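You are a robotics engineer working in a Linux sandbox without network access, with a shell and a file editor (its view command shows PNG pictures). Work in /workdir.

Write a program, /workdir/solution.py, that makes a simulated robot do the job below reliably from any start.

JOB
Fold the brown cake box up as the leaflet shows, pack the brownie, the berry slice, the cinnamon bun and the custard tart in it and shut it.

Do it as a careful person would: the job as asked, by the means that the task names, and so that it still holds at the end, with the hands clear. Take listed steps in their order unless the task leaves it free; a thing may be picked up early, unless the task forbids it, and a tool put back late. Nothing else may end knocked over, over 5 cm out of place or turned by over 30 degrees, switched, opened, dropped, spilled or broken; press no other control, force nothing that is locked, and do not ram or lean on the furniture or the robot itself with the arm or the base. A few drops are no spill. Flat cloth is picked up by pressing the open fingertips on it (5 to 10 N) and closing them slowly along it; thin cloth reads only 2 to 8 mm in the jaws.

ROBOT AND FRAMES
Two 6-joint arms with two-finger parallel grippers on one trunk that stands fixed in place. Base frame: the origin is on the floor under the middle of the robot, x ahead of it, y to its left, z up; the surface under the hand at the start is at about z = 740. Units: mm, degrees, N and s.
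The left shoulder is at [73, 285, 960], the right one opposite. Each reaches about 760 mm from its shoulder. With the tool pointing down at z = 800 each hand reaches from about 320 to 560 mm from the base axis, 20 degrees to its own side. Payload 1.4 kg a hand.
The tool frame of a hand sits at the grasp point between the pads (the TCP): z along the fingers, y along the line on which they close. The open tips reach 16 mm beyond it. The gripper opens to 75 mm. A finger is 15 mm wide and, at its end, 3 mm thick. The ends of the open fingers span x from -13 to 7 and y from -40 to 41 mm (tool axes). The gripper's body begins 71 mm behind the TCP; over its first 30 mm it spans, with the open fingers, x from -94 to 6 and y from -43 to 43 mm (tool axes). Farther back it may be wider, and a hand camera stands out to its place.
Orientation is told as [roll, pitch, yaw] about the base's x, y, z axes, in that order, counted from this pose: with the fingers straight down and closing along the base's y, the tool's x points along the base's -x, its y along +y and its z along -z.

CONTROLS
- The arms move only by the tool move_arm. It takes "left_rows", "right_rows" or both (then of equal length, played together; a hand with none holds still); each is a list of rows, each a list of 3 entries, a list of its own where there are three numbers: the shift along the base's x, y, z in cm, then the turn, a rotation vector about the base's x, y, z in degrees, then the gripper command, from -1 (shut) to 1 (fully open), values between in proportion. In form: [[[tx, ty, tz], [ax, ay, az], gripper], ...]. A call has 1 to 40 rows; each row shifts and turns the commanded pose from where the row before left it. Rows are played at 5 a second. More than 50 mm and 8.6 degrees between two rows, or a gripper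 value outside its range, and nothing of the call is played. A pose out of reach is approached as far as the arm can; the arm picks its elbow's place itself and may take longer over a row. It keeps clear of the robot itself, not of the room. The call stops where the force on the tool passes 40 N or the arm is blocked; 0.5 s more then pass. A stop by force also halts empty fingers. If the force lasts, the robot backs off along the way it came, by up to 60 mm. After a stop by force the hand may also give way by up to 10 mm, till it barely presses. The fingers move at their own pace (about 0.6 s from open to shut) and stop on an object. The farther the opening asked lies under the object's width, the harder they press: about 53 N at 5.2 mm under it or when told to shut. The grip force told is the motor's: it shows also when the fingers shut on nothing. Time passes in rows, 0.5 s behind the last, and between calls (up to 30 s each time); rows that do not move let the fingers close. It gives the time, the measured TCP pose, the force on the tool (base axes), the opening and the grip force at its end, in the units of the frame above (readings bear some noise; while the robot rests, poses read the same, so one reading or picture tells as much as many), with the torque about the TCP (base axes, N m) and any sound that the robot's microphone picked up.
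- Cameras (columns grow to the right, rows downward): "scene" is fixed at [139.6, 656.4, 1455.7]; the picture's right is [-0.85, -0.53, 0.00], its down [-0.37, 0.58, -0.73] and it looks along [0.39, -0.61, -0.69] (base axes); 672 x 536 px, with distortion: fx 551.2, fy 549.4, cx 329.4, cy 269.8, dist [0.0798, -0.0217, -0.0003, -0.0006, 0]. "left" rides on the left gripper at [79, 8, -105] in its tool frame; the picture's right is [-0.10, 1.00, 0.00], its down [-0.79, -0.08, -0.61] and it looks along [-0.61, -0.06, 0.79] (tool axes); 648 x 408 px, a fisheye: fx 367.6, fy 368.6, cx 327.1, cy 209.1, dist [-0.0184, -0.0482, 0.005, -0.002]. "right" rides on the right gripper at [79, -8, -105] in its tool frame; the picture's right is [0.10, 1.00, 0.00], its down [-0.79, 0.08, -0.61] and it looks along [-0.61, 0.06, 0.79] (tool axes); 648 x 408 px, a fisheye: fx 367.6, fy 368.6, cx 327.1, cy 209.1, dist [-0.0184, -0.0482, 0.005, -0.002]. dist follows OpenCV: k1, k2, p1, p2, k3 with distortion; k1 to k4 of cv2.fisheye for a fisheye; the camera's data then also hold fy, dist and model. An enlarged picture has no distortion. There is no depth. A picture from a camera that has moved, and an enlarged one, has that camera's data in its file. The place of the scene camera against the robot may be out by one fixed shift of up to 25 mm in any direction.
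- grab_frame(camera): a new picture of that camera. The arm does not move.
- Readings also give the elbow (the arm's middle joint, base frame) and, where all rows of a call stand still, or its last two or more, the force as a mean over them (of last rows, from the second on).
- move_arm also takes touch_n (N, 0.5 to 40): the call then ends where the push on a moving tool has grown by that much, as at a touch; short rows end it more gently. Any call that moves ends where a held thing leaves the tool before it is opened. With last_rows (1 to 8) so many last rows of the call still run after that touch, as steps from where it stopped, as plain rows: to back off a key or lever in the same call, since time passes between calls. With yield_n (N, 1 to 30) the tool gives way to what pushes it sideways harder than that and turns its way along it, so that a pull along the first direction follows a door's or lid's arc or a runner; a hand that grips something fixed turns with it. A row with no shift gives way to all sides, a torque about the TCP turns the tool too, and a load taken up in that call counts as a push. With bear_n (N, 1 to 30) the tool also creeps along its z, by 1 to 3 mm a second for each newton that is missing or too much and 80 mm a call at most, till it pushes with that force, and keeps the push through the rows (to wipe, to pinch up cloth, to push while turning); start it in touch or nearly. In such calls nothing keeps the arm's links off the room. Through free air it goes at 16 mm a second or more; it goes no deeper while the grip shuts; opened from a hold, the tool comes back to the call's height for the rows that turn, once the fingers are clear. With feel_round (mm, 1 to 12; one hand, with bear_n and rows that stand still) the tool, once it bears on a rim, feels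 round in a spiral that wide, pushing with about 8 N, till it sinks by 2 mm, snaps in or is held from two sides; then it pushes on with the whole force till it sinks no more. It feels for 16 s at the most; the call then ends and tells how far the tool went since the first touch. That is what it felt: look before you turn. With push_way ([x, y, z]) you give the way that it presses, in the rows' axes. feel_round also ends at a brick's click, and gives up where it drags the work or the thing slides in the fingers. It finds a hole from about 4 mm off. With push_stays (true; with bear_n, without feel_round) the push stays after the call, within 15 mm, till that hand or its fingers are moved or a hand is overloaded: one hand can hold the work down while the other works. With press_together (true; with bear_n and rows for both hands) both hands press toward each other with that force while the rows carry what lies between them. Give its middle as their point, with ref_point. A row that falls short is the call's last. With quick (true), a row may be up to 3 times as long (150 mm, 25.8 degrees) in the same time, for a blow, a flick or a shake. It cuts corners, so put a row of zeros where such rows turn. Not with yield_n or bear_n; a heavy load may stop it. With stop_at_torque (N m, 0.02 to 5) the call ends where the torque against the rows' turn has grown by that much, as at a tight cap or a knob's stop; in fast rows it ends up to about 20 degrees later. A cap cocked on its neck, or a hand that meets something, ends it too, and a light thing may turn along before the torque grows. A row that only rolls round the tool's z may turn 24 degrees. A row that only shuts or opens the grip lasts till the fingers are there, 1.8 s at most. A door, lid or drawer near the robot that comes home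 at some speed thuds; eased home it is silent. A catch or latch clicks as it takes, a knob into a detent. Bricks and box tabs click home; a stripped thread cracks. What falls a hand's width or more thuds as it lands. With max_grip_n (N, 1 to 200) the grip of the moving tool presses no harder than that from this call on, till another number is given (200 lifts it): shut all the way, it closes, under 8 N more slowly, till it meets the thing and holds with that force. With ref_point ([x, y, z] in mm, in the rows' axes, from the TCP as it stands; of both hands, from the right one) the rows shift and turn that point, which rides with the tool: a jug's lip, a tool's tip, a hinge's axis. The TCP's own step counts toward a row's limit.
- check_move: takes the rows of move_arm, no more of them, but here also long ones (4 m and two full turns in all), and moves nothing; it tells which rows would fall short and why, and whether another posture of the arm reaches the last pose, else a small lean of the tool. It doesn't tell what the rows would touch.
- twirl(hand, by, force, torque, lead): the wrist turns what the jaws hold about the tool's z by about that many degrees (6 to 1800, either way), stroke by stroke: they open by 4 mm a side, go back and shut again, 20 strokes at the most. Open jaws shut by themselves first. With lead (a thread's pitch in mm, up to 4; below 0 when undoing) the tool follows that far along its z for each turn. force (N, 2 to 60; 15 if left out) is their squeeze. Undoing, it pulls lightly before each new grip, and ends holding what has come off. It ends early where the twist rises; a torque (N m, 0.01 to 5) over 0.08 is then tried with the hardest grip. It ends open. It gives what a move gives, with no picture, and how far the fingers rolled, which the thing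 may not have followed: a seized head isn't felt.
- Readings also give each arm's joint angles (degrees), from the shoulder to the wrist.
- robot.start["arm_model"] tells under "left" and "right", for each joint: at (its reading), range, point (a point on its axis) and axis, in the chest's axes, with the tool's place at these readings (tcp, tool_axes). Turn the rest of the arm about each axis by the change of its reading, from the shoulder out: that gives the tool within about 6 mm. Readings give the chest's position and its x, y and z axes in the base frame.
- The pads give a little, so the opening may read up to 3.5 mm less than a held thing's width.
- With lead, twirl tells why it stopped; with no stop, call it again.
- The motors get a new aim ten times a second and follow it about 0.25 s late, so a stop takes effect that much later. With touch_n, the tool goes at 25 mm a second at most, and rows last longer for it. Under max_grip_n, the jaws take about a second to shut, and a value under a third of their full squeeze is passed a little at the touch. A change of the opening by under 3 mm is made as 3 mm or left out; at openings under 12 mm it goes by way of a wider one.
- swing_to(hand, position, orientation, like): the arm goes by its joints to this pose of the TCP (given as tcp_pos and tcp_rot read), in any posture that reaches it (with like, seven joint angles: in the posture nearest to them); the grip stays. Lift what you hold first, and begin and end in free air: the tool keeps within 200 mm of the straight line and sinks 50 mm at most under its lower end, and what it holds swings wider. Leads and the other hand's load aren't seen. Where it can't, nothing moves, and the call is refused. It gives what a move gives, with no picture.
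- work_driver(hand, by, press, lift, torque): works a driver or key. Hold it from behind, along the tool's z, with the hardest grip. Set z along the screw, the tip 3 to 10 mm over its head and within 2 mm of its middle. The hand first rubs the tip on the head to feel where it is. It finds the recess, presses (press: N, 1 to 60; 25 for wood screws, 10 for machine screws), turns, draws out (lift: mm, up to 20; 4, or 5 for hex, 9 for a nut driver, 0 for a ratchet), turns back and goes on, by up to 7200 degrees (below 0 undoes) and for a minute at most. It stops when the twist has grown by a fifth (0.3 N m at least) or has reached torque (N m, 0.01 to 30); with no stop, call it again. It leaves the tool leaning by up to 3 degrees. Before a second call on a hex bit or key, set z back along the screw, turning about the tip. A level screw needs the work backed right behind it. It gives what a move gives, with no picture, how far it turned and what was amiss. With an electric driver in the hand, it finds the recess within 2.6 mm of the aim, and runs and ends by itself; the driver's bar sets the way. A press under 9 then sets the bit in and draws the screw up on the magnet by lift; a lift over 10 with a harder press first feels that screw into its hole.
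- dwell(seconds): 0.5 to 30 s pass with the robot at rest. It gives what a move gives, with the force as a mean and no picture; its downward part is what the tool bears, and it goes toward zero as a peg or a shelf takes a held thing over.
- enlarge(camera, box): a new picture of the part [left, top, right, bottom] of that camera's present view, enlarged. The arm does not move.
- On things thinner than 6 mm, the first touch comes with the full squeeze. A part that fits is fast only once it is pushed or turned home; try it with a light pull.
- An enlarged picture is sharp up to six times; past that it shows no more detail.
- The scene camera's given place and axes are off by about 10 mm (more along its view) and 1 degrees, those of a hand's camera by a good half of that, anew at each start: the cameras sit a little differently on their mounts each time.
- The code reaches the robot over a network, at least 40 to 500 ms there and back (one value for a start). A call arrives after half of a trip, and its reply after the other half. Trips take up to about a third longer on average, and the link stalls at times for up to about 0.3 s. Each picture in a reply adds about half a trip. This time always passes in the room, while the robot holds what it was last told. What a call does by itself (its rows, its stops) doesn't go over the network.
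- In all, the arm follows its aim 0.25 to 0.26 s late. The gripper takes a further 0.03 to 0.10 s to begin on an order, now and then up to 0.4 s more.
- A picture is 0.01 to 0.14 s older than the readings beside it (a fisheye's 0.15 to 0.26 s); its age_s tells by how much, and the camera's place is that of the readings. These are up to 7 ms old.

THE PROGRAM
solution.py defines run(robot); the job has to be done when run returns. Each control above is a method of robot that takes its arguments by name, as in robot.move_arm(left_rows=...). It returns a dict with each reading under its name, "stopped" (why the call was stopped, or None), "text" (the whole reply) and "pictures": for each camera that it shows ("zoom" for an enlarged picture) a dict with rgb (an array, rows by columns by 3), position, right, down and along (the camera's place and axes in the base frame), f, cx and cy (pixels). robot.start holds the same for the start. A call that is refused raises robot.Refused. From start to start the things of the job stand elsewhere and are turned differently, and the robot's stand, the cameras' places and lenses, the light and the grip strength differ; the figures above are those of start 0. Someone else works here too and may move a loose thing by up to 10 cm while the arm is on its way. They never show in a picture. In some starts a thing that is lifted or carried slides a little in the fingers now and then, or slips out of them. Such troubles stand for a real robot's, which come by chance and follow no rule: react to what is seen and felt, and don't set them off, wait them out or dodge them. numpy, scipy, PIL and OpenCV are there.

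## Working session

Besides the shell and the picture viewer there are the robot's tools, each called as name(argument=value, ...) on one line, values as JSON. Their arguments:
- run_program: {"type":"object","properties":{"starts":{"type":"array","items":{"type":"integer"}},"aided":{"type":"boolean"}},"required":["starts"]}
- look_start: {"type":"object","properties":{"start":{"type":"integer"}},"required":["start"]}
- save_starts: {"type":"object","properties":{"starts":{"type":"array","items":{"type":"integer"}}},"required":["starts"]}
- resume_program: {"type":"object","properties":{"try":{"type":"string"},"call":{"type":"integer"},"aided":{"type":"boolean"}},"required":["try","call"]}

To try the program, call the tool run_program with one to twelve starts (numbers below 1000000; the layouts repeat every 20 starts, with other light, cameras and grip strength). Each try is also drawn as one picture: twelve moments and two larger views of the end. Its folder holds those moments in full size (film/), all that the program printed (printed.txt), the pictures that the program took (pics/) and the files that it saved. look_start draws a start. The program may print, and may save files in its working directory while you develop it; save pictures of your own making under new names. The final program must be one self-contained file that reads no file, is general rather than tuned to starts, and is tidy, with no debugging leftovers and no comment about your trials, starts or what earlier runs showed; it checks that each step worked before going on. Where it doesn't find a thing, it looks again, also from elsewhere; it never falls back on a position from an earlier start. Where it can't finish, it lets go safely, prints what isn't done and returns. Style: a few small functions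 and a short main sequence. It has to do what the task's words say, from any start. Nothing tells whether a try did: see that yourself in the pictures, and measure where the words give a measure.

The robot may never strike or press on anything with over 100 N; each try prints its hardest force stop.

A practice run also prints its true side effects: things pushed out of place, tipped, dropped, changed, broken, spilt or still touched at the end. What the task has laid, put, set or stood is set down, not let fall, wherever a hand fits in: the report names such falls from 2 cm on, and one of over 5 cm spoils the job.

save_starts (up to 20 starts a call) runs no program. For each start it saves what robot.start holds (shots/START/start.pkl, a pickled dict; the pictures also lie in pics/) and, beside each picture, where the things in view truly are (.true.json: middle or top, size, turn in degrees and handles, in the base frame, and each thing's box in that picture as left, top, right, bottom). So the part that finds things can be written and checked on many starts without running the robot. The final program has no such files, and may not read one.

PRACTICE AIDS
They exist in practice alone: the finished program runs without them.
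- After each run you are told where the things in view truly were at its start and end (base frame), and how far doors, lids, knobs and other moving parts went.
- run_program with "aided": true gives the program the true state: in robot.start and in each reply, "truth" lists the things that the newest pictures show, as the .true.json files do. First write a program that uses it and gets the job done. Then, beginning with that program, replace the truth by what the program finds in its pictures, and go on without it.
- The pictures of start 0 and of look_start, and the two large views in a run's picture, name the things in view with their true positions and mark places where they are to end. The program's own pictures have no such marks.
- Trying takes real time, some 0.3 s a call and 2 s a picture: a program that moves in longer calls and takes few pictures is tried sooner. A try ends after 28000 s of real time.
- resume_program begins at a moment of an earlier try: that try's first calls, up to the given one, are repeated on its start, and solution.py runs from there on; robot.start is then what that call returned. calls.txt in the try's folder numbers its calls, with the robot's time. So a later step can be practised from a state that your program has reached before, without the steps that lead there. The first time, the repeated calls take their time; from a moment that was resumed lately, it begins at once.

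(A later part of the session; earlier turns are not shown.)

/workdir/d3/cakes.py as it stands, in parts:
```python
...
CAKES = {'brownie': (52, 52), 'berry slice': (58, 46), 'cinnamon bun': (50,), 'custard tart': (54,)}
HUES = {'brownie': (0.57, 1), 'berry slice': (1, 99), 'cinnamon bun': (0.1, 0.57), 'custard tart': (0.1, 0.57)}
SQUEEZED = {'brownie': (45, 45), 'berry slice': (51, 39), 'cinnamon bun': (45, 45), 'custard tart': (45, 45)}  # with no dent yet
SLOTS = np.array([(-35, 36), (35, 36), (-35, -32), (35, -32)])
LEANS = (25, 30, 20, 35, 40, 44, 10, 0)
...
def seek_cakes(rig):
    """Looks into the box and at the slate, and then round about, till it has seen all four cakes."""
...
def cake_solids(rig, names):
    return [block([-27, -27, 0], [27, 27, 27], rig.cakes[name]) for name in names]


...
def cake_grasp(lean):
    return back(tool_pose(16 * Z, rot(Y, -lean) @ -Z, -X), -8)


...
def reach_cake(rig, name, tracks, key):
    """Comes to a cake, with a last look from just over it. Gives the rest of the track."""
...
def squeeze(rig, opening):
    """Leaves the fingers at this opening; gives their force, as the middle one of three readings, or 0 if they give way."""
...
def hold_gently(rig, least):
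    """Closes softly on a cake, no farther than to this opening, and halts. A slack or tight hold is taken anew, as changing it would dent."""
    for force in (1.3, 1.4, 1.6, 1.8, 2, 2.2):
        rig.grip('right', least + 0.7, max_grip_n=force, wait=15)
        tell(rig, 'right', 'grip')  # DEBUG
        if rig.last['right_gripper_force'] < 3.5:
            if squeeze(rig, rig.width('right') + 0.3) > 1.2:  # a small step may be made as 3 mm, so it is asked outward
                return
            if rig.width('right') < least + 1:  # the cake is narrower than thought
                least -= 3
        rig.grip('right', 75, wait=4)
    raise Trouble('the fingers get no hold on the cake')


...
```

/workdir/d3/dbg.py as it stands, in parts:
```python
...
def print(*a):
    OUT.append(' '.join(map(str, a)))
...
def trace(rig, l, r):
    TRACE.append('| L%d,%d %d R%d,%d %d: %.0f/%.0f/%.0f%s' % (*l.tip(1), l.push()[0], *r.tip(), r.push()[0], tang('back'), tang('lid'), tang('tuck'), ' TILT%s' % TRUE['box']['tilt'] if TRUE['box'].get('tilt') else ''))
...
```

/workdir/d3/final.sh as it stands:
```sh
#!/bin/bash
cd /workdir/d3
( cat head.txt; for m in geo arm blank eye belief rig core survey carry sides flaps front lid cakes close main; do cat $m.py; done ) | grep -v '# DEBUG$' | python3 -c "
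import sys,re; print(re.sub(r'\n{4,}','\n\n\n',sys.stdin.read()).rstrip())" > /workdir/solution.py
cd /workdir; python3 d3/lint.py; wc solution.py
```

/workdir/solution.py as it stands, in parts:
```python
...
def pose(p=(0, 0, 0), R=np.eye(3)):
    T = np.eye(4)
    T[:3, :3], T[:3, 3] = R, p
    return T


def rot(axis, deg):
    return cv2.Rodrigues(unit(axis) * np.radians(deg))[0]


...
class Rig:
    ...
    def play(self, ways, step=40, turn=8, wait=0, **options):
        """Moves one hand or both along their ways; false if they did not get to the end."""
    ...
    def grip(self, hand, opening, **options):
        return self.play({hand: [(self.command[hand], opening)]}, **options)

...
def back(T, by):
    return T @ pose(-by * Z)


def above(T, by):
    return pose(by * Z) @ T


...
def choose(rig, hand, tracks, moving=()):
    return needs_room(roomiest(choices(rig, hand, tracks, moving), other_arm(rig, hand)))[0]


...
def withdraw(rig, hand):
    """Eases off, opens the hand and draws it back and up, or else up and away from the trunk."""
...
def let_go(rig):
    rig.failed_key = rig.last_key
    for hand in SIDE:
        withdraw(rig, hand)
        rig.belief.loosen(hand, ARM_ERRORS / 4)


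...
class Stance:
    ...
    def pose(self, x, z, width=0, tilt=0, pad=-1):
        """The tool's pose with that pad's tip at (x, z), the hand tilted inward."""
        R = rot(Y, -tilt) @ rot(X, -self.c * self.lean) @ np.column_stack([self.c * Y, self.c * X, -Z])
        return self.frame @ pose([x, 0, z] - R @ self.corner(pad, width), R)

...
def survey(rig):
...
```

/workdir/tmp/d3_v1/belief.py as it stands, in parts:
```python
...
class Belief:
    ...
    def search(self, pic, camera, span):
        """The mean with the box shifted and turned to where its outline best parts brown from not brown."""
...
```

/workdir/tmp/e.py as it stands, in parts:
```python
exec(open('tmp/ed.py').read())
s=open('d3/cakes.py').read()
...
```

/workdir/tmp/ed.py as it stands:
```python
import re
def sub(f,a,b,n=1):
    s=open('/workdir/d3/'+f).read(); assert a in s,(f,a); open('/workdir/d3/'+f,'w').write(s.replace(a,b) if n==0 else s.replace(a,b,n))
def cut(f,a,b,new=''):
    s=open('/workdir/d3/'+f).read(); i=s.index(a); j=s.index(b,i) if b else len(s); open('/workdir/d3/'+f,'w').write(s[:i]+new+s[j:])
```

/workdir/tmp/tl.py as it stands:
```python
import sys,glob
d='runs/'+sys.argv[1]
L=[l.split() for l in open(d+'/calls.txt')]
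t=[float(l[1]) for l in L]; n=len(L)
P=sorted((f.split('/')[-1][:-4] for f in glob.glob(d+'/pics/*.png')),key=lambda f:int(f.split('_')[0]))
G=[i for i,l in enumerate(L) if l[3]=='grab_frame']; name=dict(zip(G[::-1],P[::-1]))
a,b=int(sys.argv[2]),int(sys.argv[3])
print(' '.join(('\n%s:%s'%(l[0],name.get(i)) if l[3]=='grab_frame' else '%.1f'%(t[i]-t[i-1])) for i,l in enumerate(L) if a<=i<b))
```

View /workdir/tmp/wf.png

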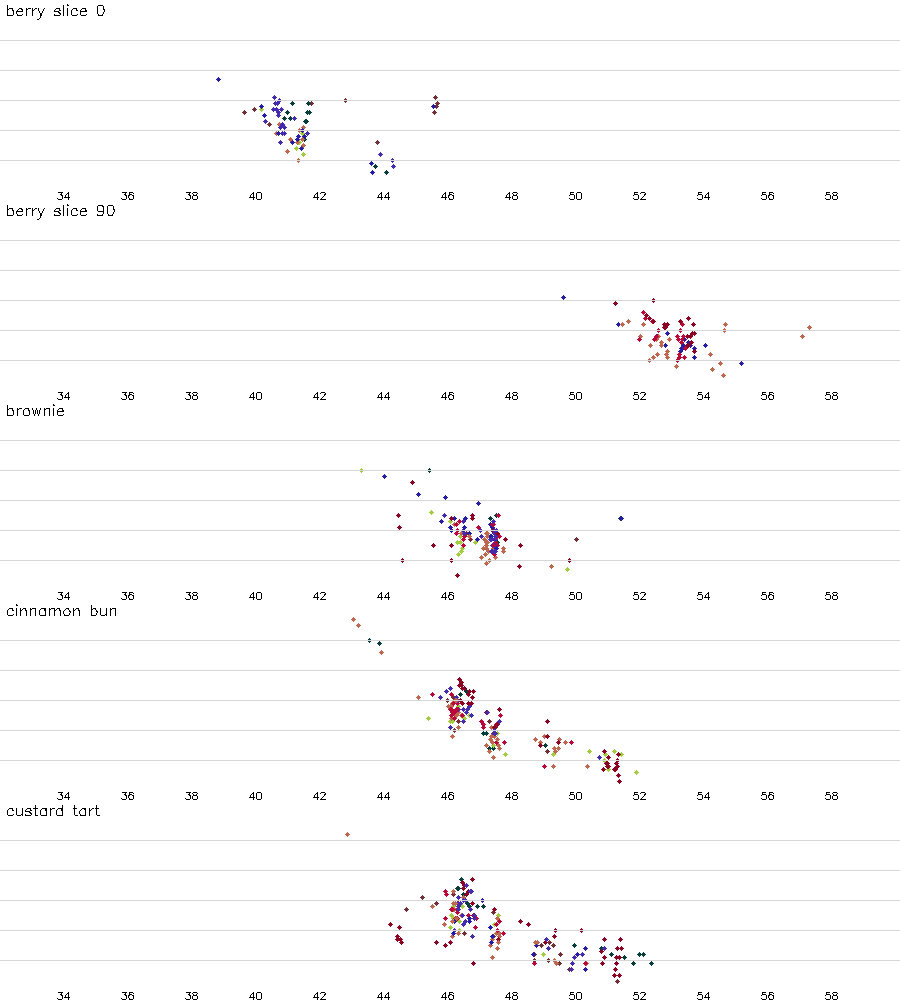

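```bash
cd /workdir; grep -n "max_grip_n" d3/*.py | cut -c1-200; grep -n -B1 -A16 "^def squeeze" tmp/final_v9.py; grep -n -A14 "^def let_go" d3/*.py | cut -c1-200; ls d3
```

```text
d3/cakes.py:163:        rig.grip('right', least + 0.7, max_grip_n=force, wait=15)
d3/carry.py:23:    rig.grip(hand, 0, max_grip_n=force, wait=3 if force > 100 else 10)
d3/core.py:140:        rig.play({hand: [(fk(hand, q), width) for q in path]}, step=48, turn=8.4, max_grip_n=200)
d3/core.py:194:        if not rig.play({hand: way}, step=15, max_grip_n=200):
d3/e3.py:15:    follow(rig, 'left', [(above(T, 50), 75), (above(T, 8), 75)], step=15, max_grip_n=200)
d3/e3.py:20:    rig.grip('left', 58, max_grip_n=9, wait=4)
d3/e3.py:26:    hand.go(hand.stop(*hand.tip(-1), hand.width(), 0, force=(0, -4), opening=75), hand.stop(*BITE[0][0]), step=20, max_grip_n=200)
d3/e5.py:31:                rig.grip('right', 75, wait=3, max_grip_n=200); rig.settle('right', T, 1.5)
d3/e6.py:21:                    rig.grip('right', 75, wait=3, max_grip_n=200); t = rig.last['clock']; out = []
d3/e6.py:23:                        rig.grip('right', target, max_grip_n=1.3); out.append('%.1fs:' % (rig.last['clock'] - t) + s())
d3/e6.py:25:                rig.grip('right', 75, wait=3, max_grip_n=200)
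d3/e6.py:31:                rig.grip('right', least, max_grip_n=1.3, wait=15 if i % 3 == 0 else 9)
d3/e6.py:35:            rig.grip('right', 75, wait=2, max_grip_n=200)
d3/flaps.py:67:    rig.grip('left', leave[0][1], max_grip_n=200, wait=2)
d3/front.py:43:        hand.go(hand.stop(-3, hand.tip()[1] - 1, pad=0, force=(0, -grip / 2)), step=3, max_grip_n=grip, wait=3)
d3/front.py:47:    hand.go(hand.stop(-3, 22, 45, pad=0), hand.stop(-3, 110, 70, pad=0), step=15, max_grip_n=200)
d3/sides.py:23:    hand.go(*[hand.stop(*at, (hand.width() + opening) / 2 + 6, tilt, force=(-push / 5, -push), opening=opening) for tilt in tilts], max_grip_n=grip)
d3/sides.py:52:    follow(rig, 'left', [(above(T, 75), 75), (above(T, 8), 75)], step=15, max_grip_n=200)
d3/sides.py:62:    rig.grip('left', 60, max_grip_n=12, wait=3)
d3/sides.py:67:            hand.stop(at[0], 45, 81, tilt, opening=75), hand.stop(*BITE[0][0]), step=20, max_grip_n=200)
1372-
1373:def squeeze_flap(rig, name):
1374-    sweep, leave = reach_flap(rig, name, partial(fork_tracks, name))
1375-    follow(rig, 'left', sweep, step=8)
1376-    pinch(rig, 'left', 30)
1377-    rig.grip('left', leave[0][1], max_grip_n=200, wait=2)
1378-    follow(rig, 'left', leave, step=15)
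1379-
1380-
1381-def fold_ear(rig, name, attempt):
1382-    tracks = partial(roll_tracks, name, (166,) if rig.belief.angles()[name] > 45 else (166, 120))
1383-    make_room(rig, [tracks], family(wall_of(name)))
1384-    roll_flap(rig, name, tracks, 10)
1385-
1386-
1387-def fold_ears(rig):
1388-    for name in product(['ear'], (-1, 1), (1, -1)):
1389-        until(rig, 'fold an ear in', past(rig, name, 85), partial(fold_ear, rig, name), 7)
--
1754-
1755:def squeeze(rig, opening):
1756-    """Leaves the fingers at this opening; gives their force, as the middle one of three readings."""
1757-    forces = []
1758-    for _ in range(3):
1759-        rig.grip('right', opening)
1760-        forces.append(rig.last['right_gripper_force'])
1761-    return np.median(forces)
1762-
1763-
1764-def hold_gently(rig):
1765-    """Shuts the fingers softly on a cake and halts them there. A slack or tight hold is taken anew, as changing it would dent the cake."""
1766-    for force in (1.3, 1.3, 1.4, 1.6, 1.8, 2):
1767-        rig.grip('right', 0, max_grip_n=force, wait=15)
1768-        if rig.width('right') < 30:
1769-            break
1770-        if rig.last['right_gripper_force'] < 3.5 and squeeze(rig, rig.width('right') - 0.3) > 1.2:
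1771-            return
d3/core.py:199:def let_go(rig):
d3/core.py-200-    rig.failed_key = rig.last_key
d3/core.py-201-    for hand in SIDE:
d3/core.py-202-        withdraw(rig, hand)
d3/core.py-203-        rig.belief.loosen(hand, ARM_ERRORS / 4)
d3/core.py-204-
d3/core.py-205-
d3/core.py-206-def between(A, B, count):
d3/core.py-207-    """Poses from A to B, both lying flat."""
d3/core.py-208-    turn = untwist(B @ inv(A))[5]
d3/core.py-209-    return [pose(A[:3, 3] + f * (B - A)[:3, 3], rot(Z, f * turn) @ A[:3, :3]) for f in np.linspace(0, 1, count)]
d3/core.py-210-
d3/core.py-211-
d3/core.py-212-class Stance:
d3/core.py-213-    """A hand's way of working at a crease. In the crease's frame x points outward, away from the floor of the box.
all.sh
arm.py
belief.py
blank.py
cakes.py
carry.py
close.py
core.py
dbg.py
e1.py
e2.py
e2_full.py
e3.py
e4.py
e5.py
e6.py
eye.py
final.sh
flaps.py
front.py
geo.py
grips.sh
head.txt
lid.py
lint.py
main.py
mk.sh
off.py
rig.py
shut.py
sides.py
survey.py
tr.sh
```

```bash
cd /workdir && cp d3/cakes.py tmp/cakes_v10a.py && cat > d3/e7.py <<'E'


def take_tracks(name, cake, box, angles):
    for lean, turn in product(LEANS, (0, 180, 90, 270) if len(CAKES[name]) > 1 else range(0, 360, 30)):
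        T = cake @ pose(R=rot(Z, turn)) @ cake_grasp(lean)
        yield (lean, turn, 0), ([(above(back(T, 60), 25), 75), (above(T, 35), 75), (T, 75)], [(above(T, 40), 0)])


def trial(rig):
    survey(rig)
    seek_cakes(rig)
    for name in CAKES:
        try:
            seek_cakes(rig) if name != 'brownie' else 0
            rig.food = cake_solids(rig, set(CAKES) - {name})
            key = choose(rig, 'right', partial(take_tracks, name, rig.cakes[name]))
            reach_cake(rig, name, partial(take_tracks, name), key)
            width, out = CAKES[name][-(key[1] % 180 == 0)], []
            for opening in np.arange(width - 2, width - 15, -1.0):
                rig.play({'right': [(rig.command['right'], opening + 3.1 * n) for n in (3, 3, 2, 2, 1, 1, 0)]}, max_grip_n=200)
                f = squeeze(rig, opening)
                out.append('%d:%.1f/%.1f' % (opening, rig.width('right'), f))
            print('H', name[:3], *out)
            rig.grip('right', 75, wait=2)
            withdraw(rig, 'right')
        except Trouble as t:
            print('Another', t); let_go(rig)
E
d3/mk.sh carry.py sides.py flaps.py front.py lid.py cakes.py close.py e7.py; python3 -m py_compile solution.py && echo ok
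```

```text
ok
```

run_program(starts=[383,389], aided=true)

```text
start 383: the program ran to its end; ended at 476 s after 329 calls; force stops 0; side effects: cinnamon bun broken; custard tart broken; brownie broken; berry slice broken; picture: runs/141_start383/film.png
truly, at the start (base frame, mm): brown cake box middle [283.0, -35.0, 741.0], turned -13.0 degrees; brownie middle [447.0, -247.0, 759.0], turned -48.0 degrees; brown cake box inside top [284.0, -34.0, 743.0], turned -13.0 degrees; berry slice middle [503.0, -316.0, 759.0], turned -54.0 degrees; cinnamon bun middle [374.0, -307.0, 761.0], turned -31.0 degrees; custard tart middle [430.0, -374.0, 759.0], turned -51.0 degrees; brown cake box left side middle [174.0, -11.0, 741.0], turned to 0.0 degrees (shut 90.0, open 0.0); brown cake box back wall middle [309.0, 79.0, 741.0], turned to -0.0 degrees (shut 90.0, open 0.0); brown cake box right side middle [393.0, -60.0, 741.0], turned to 0.0 degrees (shut 90.0, open 0.0); brown cake box front wall middle [258.0, -150.0, 741.0], turned to -0.0 degrees (shut 90.0, open 0.0); brown cake box wall top middle [251.0, -178.0, 741.0], turned to -0.0 degrees (shut 90.0, open 0.0); brown cake box left back ear middle [200.0, 103.0, 741.0], turned to 0.0 degrees (shut 90.0, open 0.0); brown cake box left front ear middle [148.0, -125.0, 741.0], turned to -0.0 degrees (shut 90.0, open 0.0); brown cake box right back ear middle [418.0, 54.0, 741.0], turned to 0.0 degrees (shut 90.0, open 0.0); serving slate middle [439.0, -311.0, 744.0], turned -51.0 degrees; brown cake box right front ear middle [367.0, -174.0, 741.0], turned to -0.0 degrees (shut 90.0, open 0.0)
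truly, at the end (base frame, mm): brown cake box middle [283.0, -35.0, 741.0], turned -13.0 degrees; brownie middle [450.0, -252.0, 759.0], turned -48.0 degrees; brown cake box inside top [284.0, -34.0, 743.0], turned -13.0 degrees; berry slice middle [504.0, -320.0, 759.0], turned -54.0 degrees; cinnamon bun middle [373.0, -307.0, 761.0], turned -33.0 degrees; custard tart middle [429.0, -373.0, 759.0], turned -56.0 degrees; serving slate middle [439.0, -311.0, 744.0], turned -51.0 degrees; brown cake box right front ear middle [367.0, -174.0, 741.0], turned to -0.0 degrees (shut 90.0, open 0.0); brown cake box inner wall middle [245.0, -206.0, 741.0], turned to 0.0 degrees (shut 90.0, open 0.0); brown cake box wall top middle [251.0, -178.0, 741.0], turned to -0.0 degrees (shut 90.0, open 0.0); brown cake box front wall middle [258.0, -150.0, 741.0], turned to -0.0 degrees (shut 90.0, open 0.0); brown cake box lid flap middle [357.0, 293.0, 741.0], turned to 0.0 degrees (shut 90.0, open 0.0); brown cake box right side middle [393.0, -60.0, 741.0], turned to 0.0 degrees (shut 90.0, open 0.0); brown cake box left lid wing middle [235.0, 214.0, 741.0], turned to 0.0 degrees (shut 90.0, open 0.0); brown cake box left front ear middle [148.0, -125.0, 741.0], turned to -0.0 degrees (shut 90.0, open 0.0); brown cake box lid middle [334.0, 189.0, 741.0], turned to 0.0 degrees (shut 90.0, open 0.0)
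truly, parts that move: brown cake box left side turns from 90 (shut) to 0 (open) degrees: 0 at the start, 0 to 0 on the way, 0 at the end; brown cake box back wall turns from 90 (shut) to 0 (open) degrees: -0 at the start, -0 to -0 on the way, -0 at the end; brown cake box right side turns from 90 (shut) to 0 (open) degrees: 0 at the start, 0 to 0 on the way, 0 at the end; brown cake box front wall turns from 90 (shut) to 0 (open) degrees: -0 at the start, -0 to -0 on the way, -0 at the end; brown cake box wall top turns from 90 (shut) to 0 (open) degrees: -0 at the start, -0 to -0 on the way, -0 at the end; brown cake box left back ear turns from 90 (shut) to 0 (open) degrees: 0 at the start, 0 to 0 on the way, 0 at the end; brown cake box left front ear turns from 90 (shut) to 0 (open) degrees: -0 at the start, -0 to -0 on the way, -0 at the end; brown cake box right back ear turns from 90 (shut) to 0 (open) degrees: 0 at the start, 0 to 0 on the way, 0 at the end
| 0 retries

start 389: the program ran to its end; ended at 393 s after 301 calls; force stops 0; side effects: cinnamon bun broken; brownie broken; picture: runs/141_start389/film.png
truly, at the start (base frame, mm): brown cake box middle [364.0, 199.0, 741.0], turned 18.0 degrees; brownie middle [397.0, -235.0, 759.0], turned -59.0 degrees; brown cake box inside top [363.0, 201.0, 743.0], turned 18.0 degrees; berry slice middle [439.0, -313.0, 759.0], turned -65.0 degrees; cinnamon bun middle [314.0, -279.0, 761.0], turned -42.0 degrees; custard tart middle [356.0, -356.0, 759.0], turned -62.0 degrees; serving slate middle [377.0, -296.0, 744.0], turned -62.0 degrees; brown cake box left front ear middle [294.0, 53.0, 741.0], turned to -0.0 degrees (shut 90.0, open 0.0); brown cake box left side middle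 [257.0, 164.0, 741.0], turned to 0.0 degrees (shut 90.0, open 0.0); brown cake box front wall middle [400.0, 88.0, 741.0], turned to -0.0 degrees (shut 90.0, open 0.0); brown cake box wall top middle [409.0, 61.0, 741.0], turned to -0.0 degrees (shut 90.0, open 0.0); brown cake box inner wall middle [418.0, 34.0, 741.0], turned to 0.0 degrees (shut 90.0, open 0.0); brown cake box left back ear middle [221.0, 275.0, 741.0], turned to 0.0 degrees (shut 90.0, open 0.0); brown cake box back wall middle [327.0, 311.0, 741.0], turned to -0.0 degrees (shut 90.0, open 0.0); brown cake box right front ear middle [507.0, 123.0, 741.0], turned to -0.0 degrees (shut 90.0, open 0.0); brown cake box right side middle [470.0, 234.0, 741.0], turned to 0.0 degrees (shut 90.0, open 0.0)
truly, at the end (base frame, mm): brown cake box middle [364.0, 199.0, 741.0], turned 18.0 degrees; brownie middle [396.0, -236.0, 759.0], turned -60.0 degrees; brown cake box inside top [363.0, 201.0, 743.0], turned 18.0 degrees; berry slice middle [439.0, -319.0, 759.0], turned -64.0 degrees; cinnamon bun middle [315.0, -280.0, 761.0], turned -44.0 degrees; custard tart middle [359.0, -356.0, 759.0], turned -63.0 degrees; serving slate middle [377.0, -296.0, 744.0], turned -62.0 degrees; brown cake box lid flap middle [259.0, 519.0, 741.0], turned to 0.0 degrees (shut 90.0, open 0.0); brown cake box lid middle [292.0, 417.0, 741.0], turned to 0.0 degrees (shut 90.0, open 0.0); brown cake box right lid wing middle [388.0, 452.0, 741.0], turned to 0.0 degrees (shut 90.0, open 0.0); brown cake box left lid wing middle [194.0, 389.0, 741.0], turned to 0.0 degrees (shut 90.0, open 0.0); brown cake box back wall middle [327.0, 311.0, 741.0], turned to -0.0 degrees (shut 90.0, open 0.0); brown cake box right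 back ear middle [434.0, 345.0, 741.0], turned to 0.0 degrees (shut 90.0, open 0.0); brown cake box left back ear middle [221.0, 275.0, 741.0], turned to 0.0 degrees (shut 90.0, open 0.0); brown cake box inner wall middle [418.0, 34.0, 741.0], turned to 0.0 degrees (shut 90.0, open 0.0); brown cake box left front ear middle [294.0, 53.0, 741.0], turned to -0.0 degrees (shut 90.0, open 0.0)
truly, parts that move: brown cake box left front ear turns from 90 (shut) to 0 (open) degrees: -0 at the start, -0 to -0 on the way, -0 at the end; brown cake box left side turns from 90 (shut) to 0 (open) degrees: 0 at the start, 0 to 0 on the way, 0 at the end; brown cake box front wall turns from 90 (shut) to 0 (open) degrees: -0 at the start, -0 to -0 on the way, -0 at the end; brown cake box wall top turns from 90 (shut) to 0 (open) degrees: -0 at the start, -0 to -0 on the way, -0 at the end; brown cake box inner wall turns from 90 (shut) to 0 (open) degrees: 0 at the start, 0 to 0 on the way, 0 at the end; brown cake box left back ear turns from 90 (shut) to 0 (open) degrees: 0 at the start, 0 to 0 on the way, 0 at the end; brown cake box back wall turns from 90 (shut) to 0 (open) degrees: -0 at the start, -0 to -0 on the way, -0 at the end; brown cake box right front ear turns from 90 (shut) to 0 (open) degrees: -0 at the start, -0 to -0 on the way, -0 at the end
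| 0 retries
```

```bash
cd /workdir && cp tmp/final_v9.py solution.py; grep -h -E "^H|Another|gave" runs/141_*/trace.txt; python3 tmp/tl.py 141_start383 20 110
```

```text
H bro 50:50.2/0.8 49:48.9/0.4 48:48.1/0.9 47:45.4/2.1 46:46.0/1.6 45:43.7/2.9 44:43.5/3.1 43:43.0/2.1 42:42.0/0.3 41:39.9/2.2 40:39.7/0.6 39:38.0/1.4 38:36.5/2.3
H ber 56:56.1/0.7 55:54.6/0.4 54:54.0/0.8 53:51.2/1.5 52:52.1/1.3 51:51.2/0.6 50:48.5/2.0 49:48.3/2.0 48:47.9/0.8 47:46.2/1.6 46:46.0/1.8 45:44.9/0.9 44:43.9/0.9
H cin 48:46.8/2.5 47:46.2/2.9 46:45.8/3.0 45:44.5/4.6 44:43.7/6.1 43:42.8/7.2 42:42.0/7.3 41:41.4/3.2 40:40.3/1.0 39:38.2/2.6 38:37.6/3.2 37:36.5/3.9 36:36.1/2.3
H cus 52:52.3/0.5 51:49.6/1.5 50:49.8/1.1 49:47.5/2.2 48:47.0/2.3 47:46.4/2.6 46:45.8/2.9 45:44.7/3.8 44:43.7/5.2 43:43.3/1.8 42:41.4/3.1 41:40.5/3.4 40:39.3/4.5
H bro 50:50.2/0.9 49:48.6/1.6 48:47.9/1.0 47:46.4/1.8 46:45.6/2.4 45:44.5/3.3 44:43.7/4.2 43:43.3/4.5 42:42.2/5.9 41:41.4/6.8 40:41.0/7.8 39:39.1/1.6 38:37.6/2.6
H ber 56:55.9/0.5 55:54.3/1.5 54:54.0/1.7 53:52.8/2.3 52:51.7/2.9 51:50.5/3.4 50:50.2/4.3 49:49.8/4.2 48:48.6/5.7 47:47.5/7.0 46:46.4/7.2 45:45.2/7.8 44:44.5/8.1
  gave way 41.0 42.2
H cin 48:47.9/2.7 47:46.7/3.4 46:45.6/3.9 45:44.8/4.6 44:44.5/5.6 43:43.3/7.0 42:42.6/8.1 41:42.2/0.0 40:41.0/7.4 39:39.1/1.6 38:38.0/2.3 37:36.5/3.9 36:35.7/4.3
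H cus 52:52.1/0.9 51:50.2/1.5 50:49.8/1.5 49:48.3/2.1 48:47.1/3.1 47:47.5/2.9 46:45.6/4.3 45:45.2/5.2 44:44.8/5.4 43:43.7/6.7 42:42.6/8.4 41:41.8/6.1 40:40.3/8.3
1.2 1.8 1.0 2.5 0.9 1.0 0.9 2.9 0.9 1.0 0.9 2.3 1.0 0.9 1.0 2.3 1.0 0.9 1.0 2.1 1.0 0.9 1.0 0.9 2.3 1.0 0.9 1.0 2.3 1.0 0.9 0.9 1.0 3.1 0.9 1.0 0.9 2.4 0.9 1.0 0.9 0.9 2.2 1.0 0.9 0.9 1.0 2.8 1.5 0.9 1.0 2.4 0.9 1.0 0.9 1.0 2.3 1.0 0.9 1.0 1.5 2.7 3.5 
84:104_right 3.8 
86:106_right 2.9 2.0 
89:110_right 1.2 1.7 2.5 1.0 0.9 1.0 0.9 2.9 0.9 1.0 0.9 2.5 0.9 1.0 0.9 1.0 2.3 1.0 0.9 1.0 2.5
```

```bash
cd /workdir && cat > tmp/cap.py <<'E'
import glob,re,numpy as np
L={'brownie': (45, 45), 'berry slice': (51, 39), 'cinnamon bun': (45, 45), 'custard tart': (45, 45)}
R={}
for r in sorted(glob.glob('runs/136_*')):
    seq=[]
    for l in open(r+'/trace.txt'):
        m=re.match(r'  (brownie|berry slice|cinnamon bun|custard tart) off',l)
        if m:
            name=m[1]; seq=[]
            k=re.search(r'\((\d+), (\d+), (\d+)\)',l)
            if k: key=tuple(map(int,k.groups()))
        m=re.match(r'  grip .* w([\d.]+)/([\d.]+)',l)
        if m: seq.append((float(m[1])-L[name][key[1]%180==0],float(m[2])))
        if l.startswith('H'):
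            for i,s in enumerate(seq): R.setdefault(i,[]).append((*s,i==len(seq)-1))
for i,v in R.items():
    v=np.array(v); print(i,len(v),'taken %.2f'%v[:,2].mean(),'near bound %.2f'%(v[:,0]<1.1).mean(),'past %.2f'%(v[:,0]<0.3).mean(),'force pct',np.percentile(v[:,1],[10,50,90,100]))
E
python3 tmp/cap.py; cat d3/head.txt d3/main.py
```

```text
0 180 taken 0.81 near bound 0.07 past 0.02 force pct [1.  2.  2.9 3.8]
1 35 taken 0.66 near bound 0.06 past 0.06 force pct [1.04 1.9  3.42 3.7 ]
2 12 taken 0.67 near bound 0.08 past 0.00 force pct [2.42 3.3  3.59 3.7 ]
3 4 taken 0.75 near bound 0.25 past 0.00 force pct [1.71 2.35 2.78 2.9 ]
4 1 taken 1.00 near bound 0.00 past 0.00 force pct [2.7 2.7 2.7 2.7]
"""Folds the cake box from its flat blank as the leaflet shows, packs the four cakes in it and shuts it.

Every picture of a hand camera is fitted with a model of the blank. That keeps up a belief about the box's place, its
crease angles and the arms' own errors. Each step is planned on that belief, looked at afterwards, and repeated till done.
Units: mm, degrees, N. In the box's frame x points to the right side wall, y to the lid and z up.
"""


# ---------------------------------------------------------------- the job

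STEPS = {'find the box and the cakes': survey, 'fold the side walls up': raise_sides, 'fold the ears in': fold_ears,
         'fold the front wall up and roll the inner wall over': raise_front, 'raise the back wall and the lid': raise_lid,
         'fold the wings and the tuck in': fold_lid_flaps, 'pack the cakes': pack_cakes, 'shut the lid': shut_box}


def run(robot):
    rig, to_do = Rig(robot), dict(STEPS)
    try:
        for task, step in STEPS.items():
            step(rig)
            del to_do[task]
        print('The box is folded, packed and shut.')
    except (Trouble, robot.Refused) as trouble:
        print(f'Stopped: {trouble}. Not done: {"; ".join(to_do)}.')
        let_go(rig)
    for hand in SIDE:
        with suppress(Trouble, robot.Refused):
            park(rig, hand)
```

```bash
cd /workdir && python3 - <<'E'
exec(open('tmp/ed.py').read())
sub('cakes.py',"for force in (1.3, 1.4, 1.6, 1.8, 2, 2.2):","for force in (1.3, 1.3, 1.3, 1.4, 1.6, 1.8, 2):")
sub('cakes.py',"  # with no dent yet","  # least openings: lengthwise, across")
E
d3/final.sh && cp solution.py tmp/final_v10.py && diff tmp/final_v9.py solution.py; grep -c DEBUG solution.py
```

```text
unused globals: ['panel_shape']
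Belief unused members: set()
Trouble unused members: set()
Rig unused members: set()
Stance unused members: set()
long lines: 3 max 170
 1934 13081 96738 solution.py
1616a1617
> SQUEEZED = {'brownie': (45, 45), 'berry slice': (51, 39), 'cinnamon bun': (45, 45), 'custard tart': (45, 45)}  # least openings: lengthwise, across
1756c1757
<     """Leaves the fingers at this opening; gives their force, as the middle one of three readings."""
---
>     """Leaves the fingers at this opening; gives their force, as the middle one of three readings, or 0 if they give way."""
1759a1761,1762
>         if rig.width('right') > opening + 1:
>             return 0
1764,1772c1767,1776
< def hold_gently(rig):
<     """Shuts the fingers softly on a cake and halts them there. A slack or tight hold is taken anew, as changing it would dent the cake."""
<     for force in (1.3, 1.3, 1.4, 1.6, 1.8, 2):
<         rig.grip('right', 0, max_grip_n=force, wait=15)
<         if rig.width('right') < 30:
<             break
<         if rig.last['right_gripper_force'] < 3.5 and squeeze(rig, rig.width('right') - 0.3) > 1.2:
<             return
<         rig.grip('right', min(75, rig.width('right') + 13.5), wait=4)
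---
> def hold_gently(rig, least):
>     """Closes softly on a cake, no farther than to this opening, and halts. A slack or tight hold is taken anew, as changing it would dent."""
>     for force in (1.3, 1.3, 1.3, 1.4, 1.6, 1.8, 2):
>         rig.grip('right', least + 0.7, max_grip_n=force, wait=15)
>         if rig.last['right_gripper_force'] < 3.5:
>             if squeeze(rig, rig.width('right') + 0.3) > 1.2:  # a small step may be made as 3 mm, so it is asked outward
>                 return
>             if rig.width('right') < least + 1:  # the cake is narrower than thought
>                 least -= 3
>         rig.grip('right', 75, wait=4)
1802c1806
<     hold_gently(rig)
---
>     hold_gently(rig, SQUEEZED[name][key[1] % 180 == 0])
0
```

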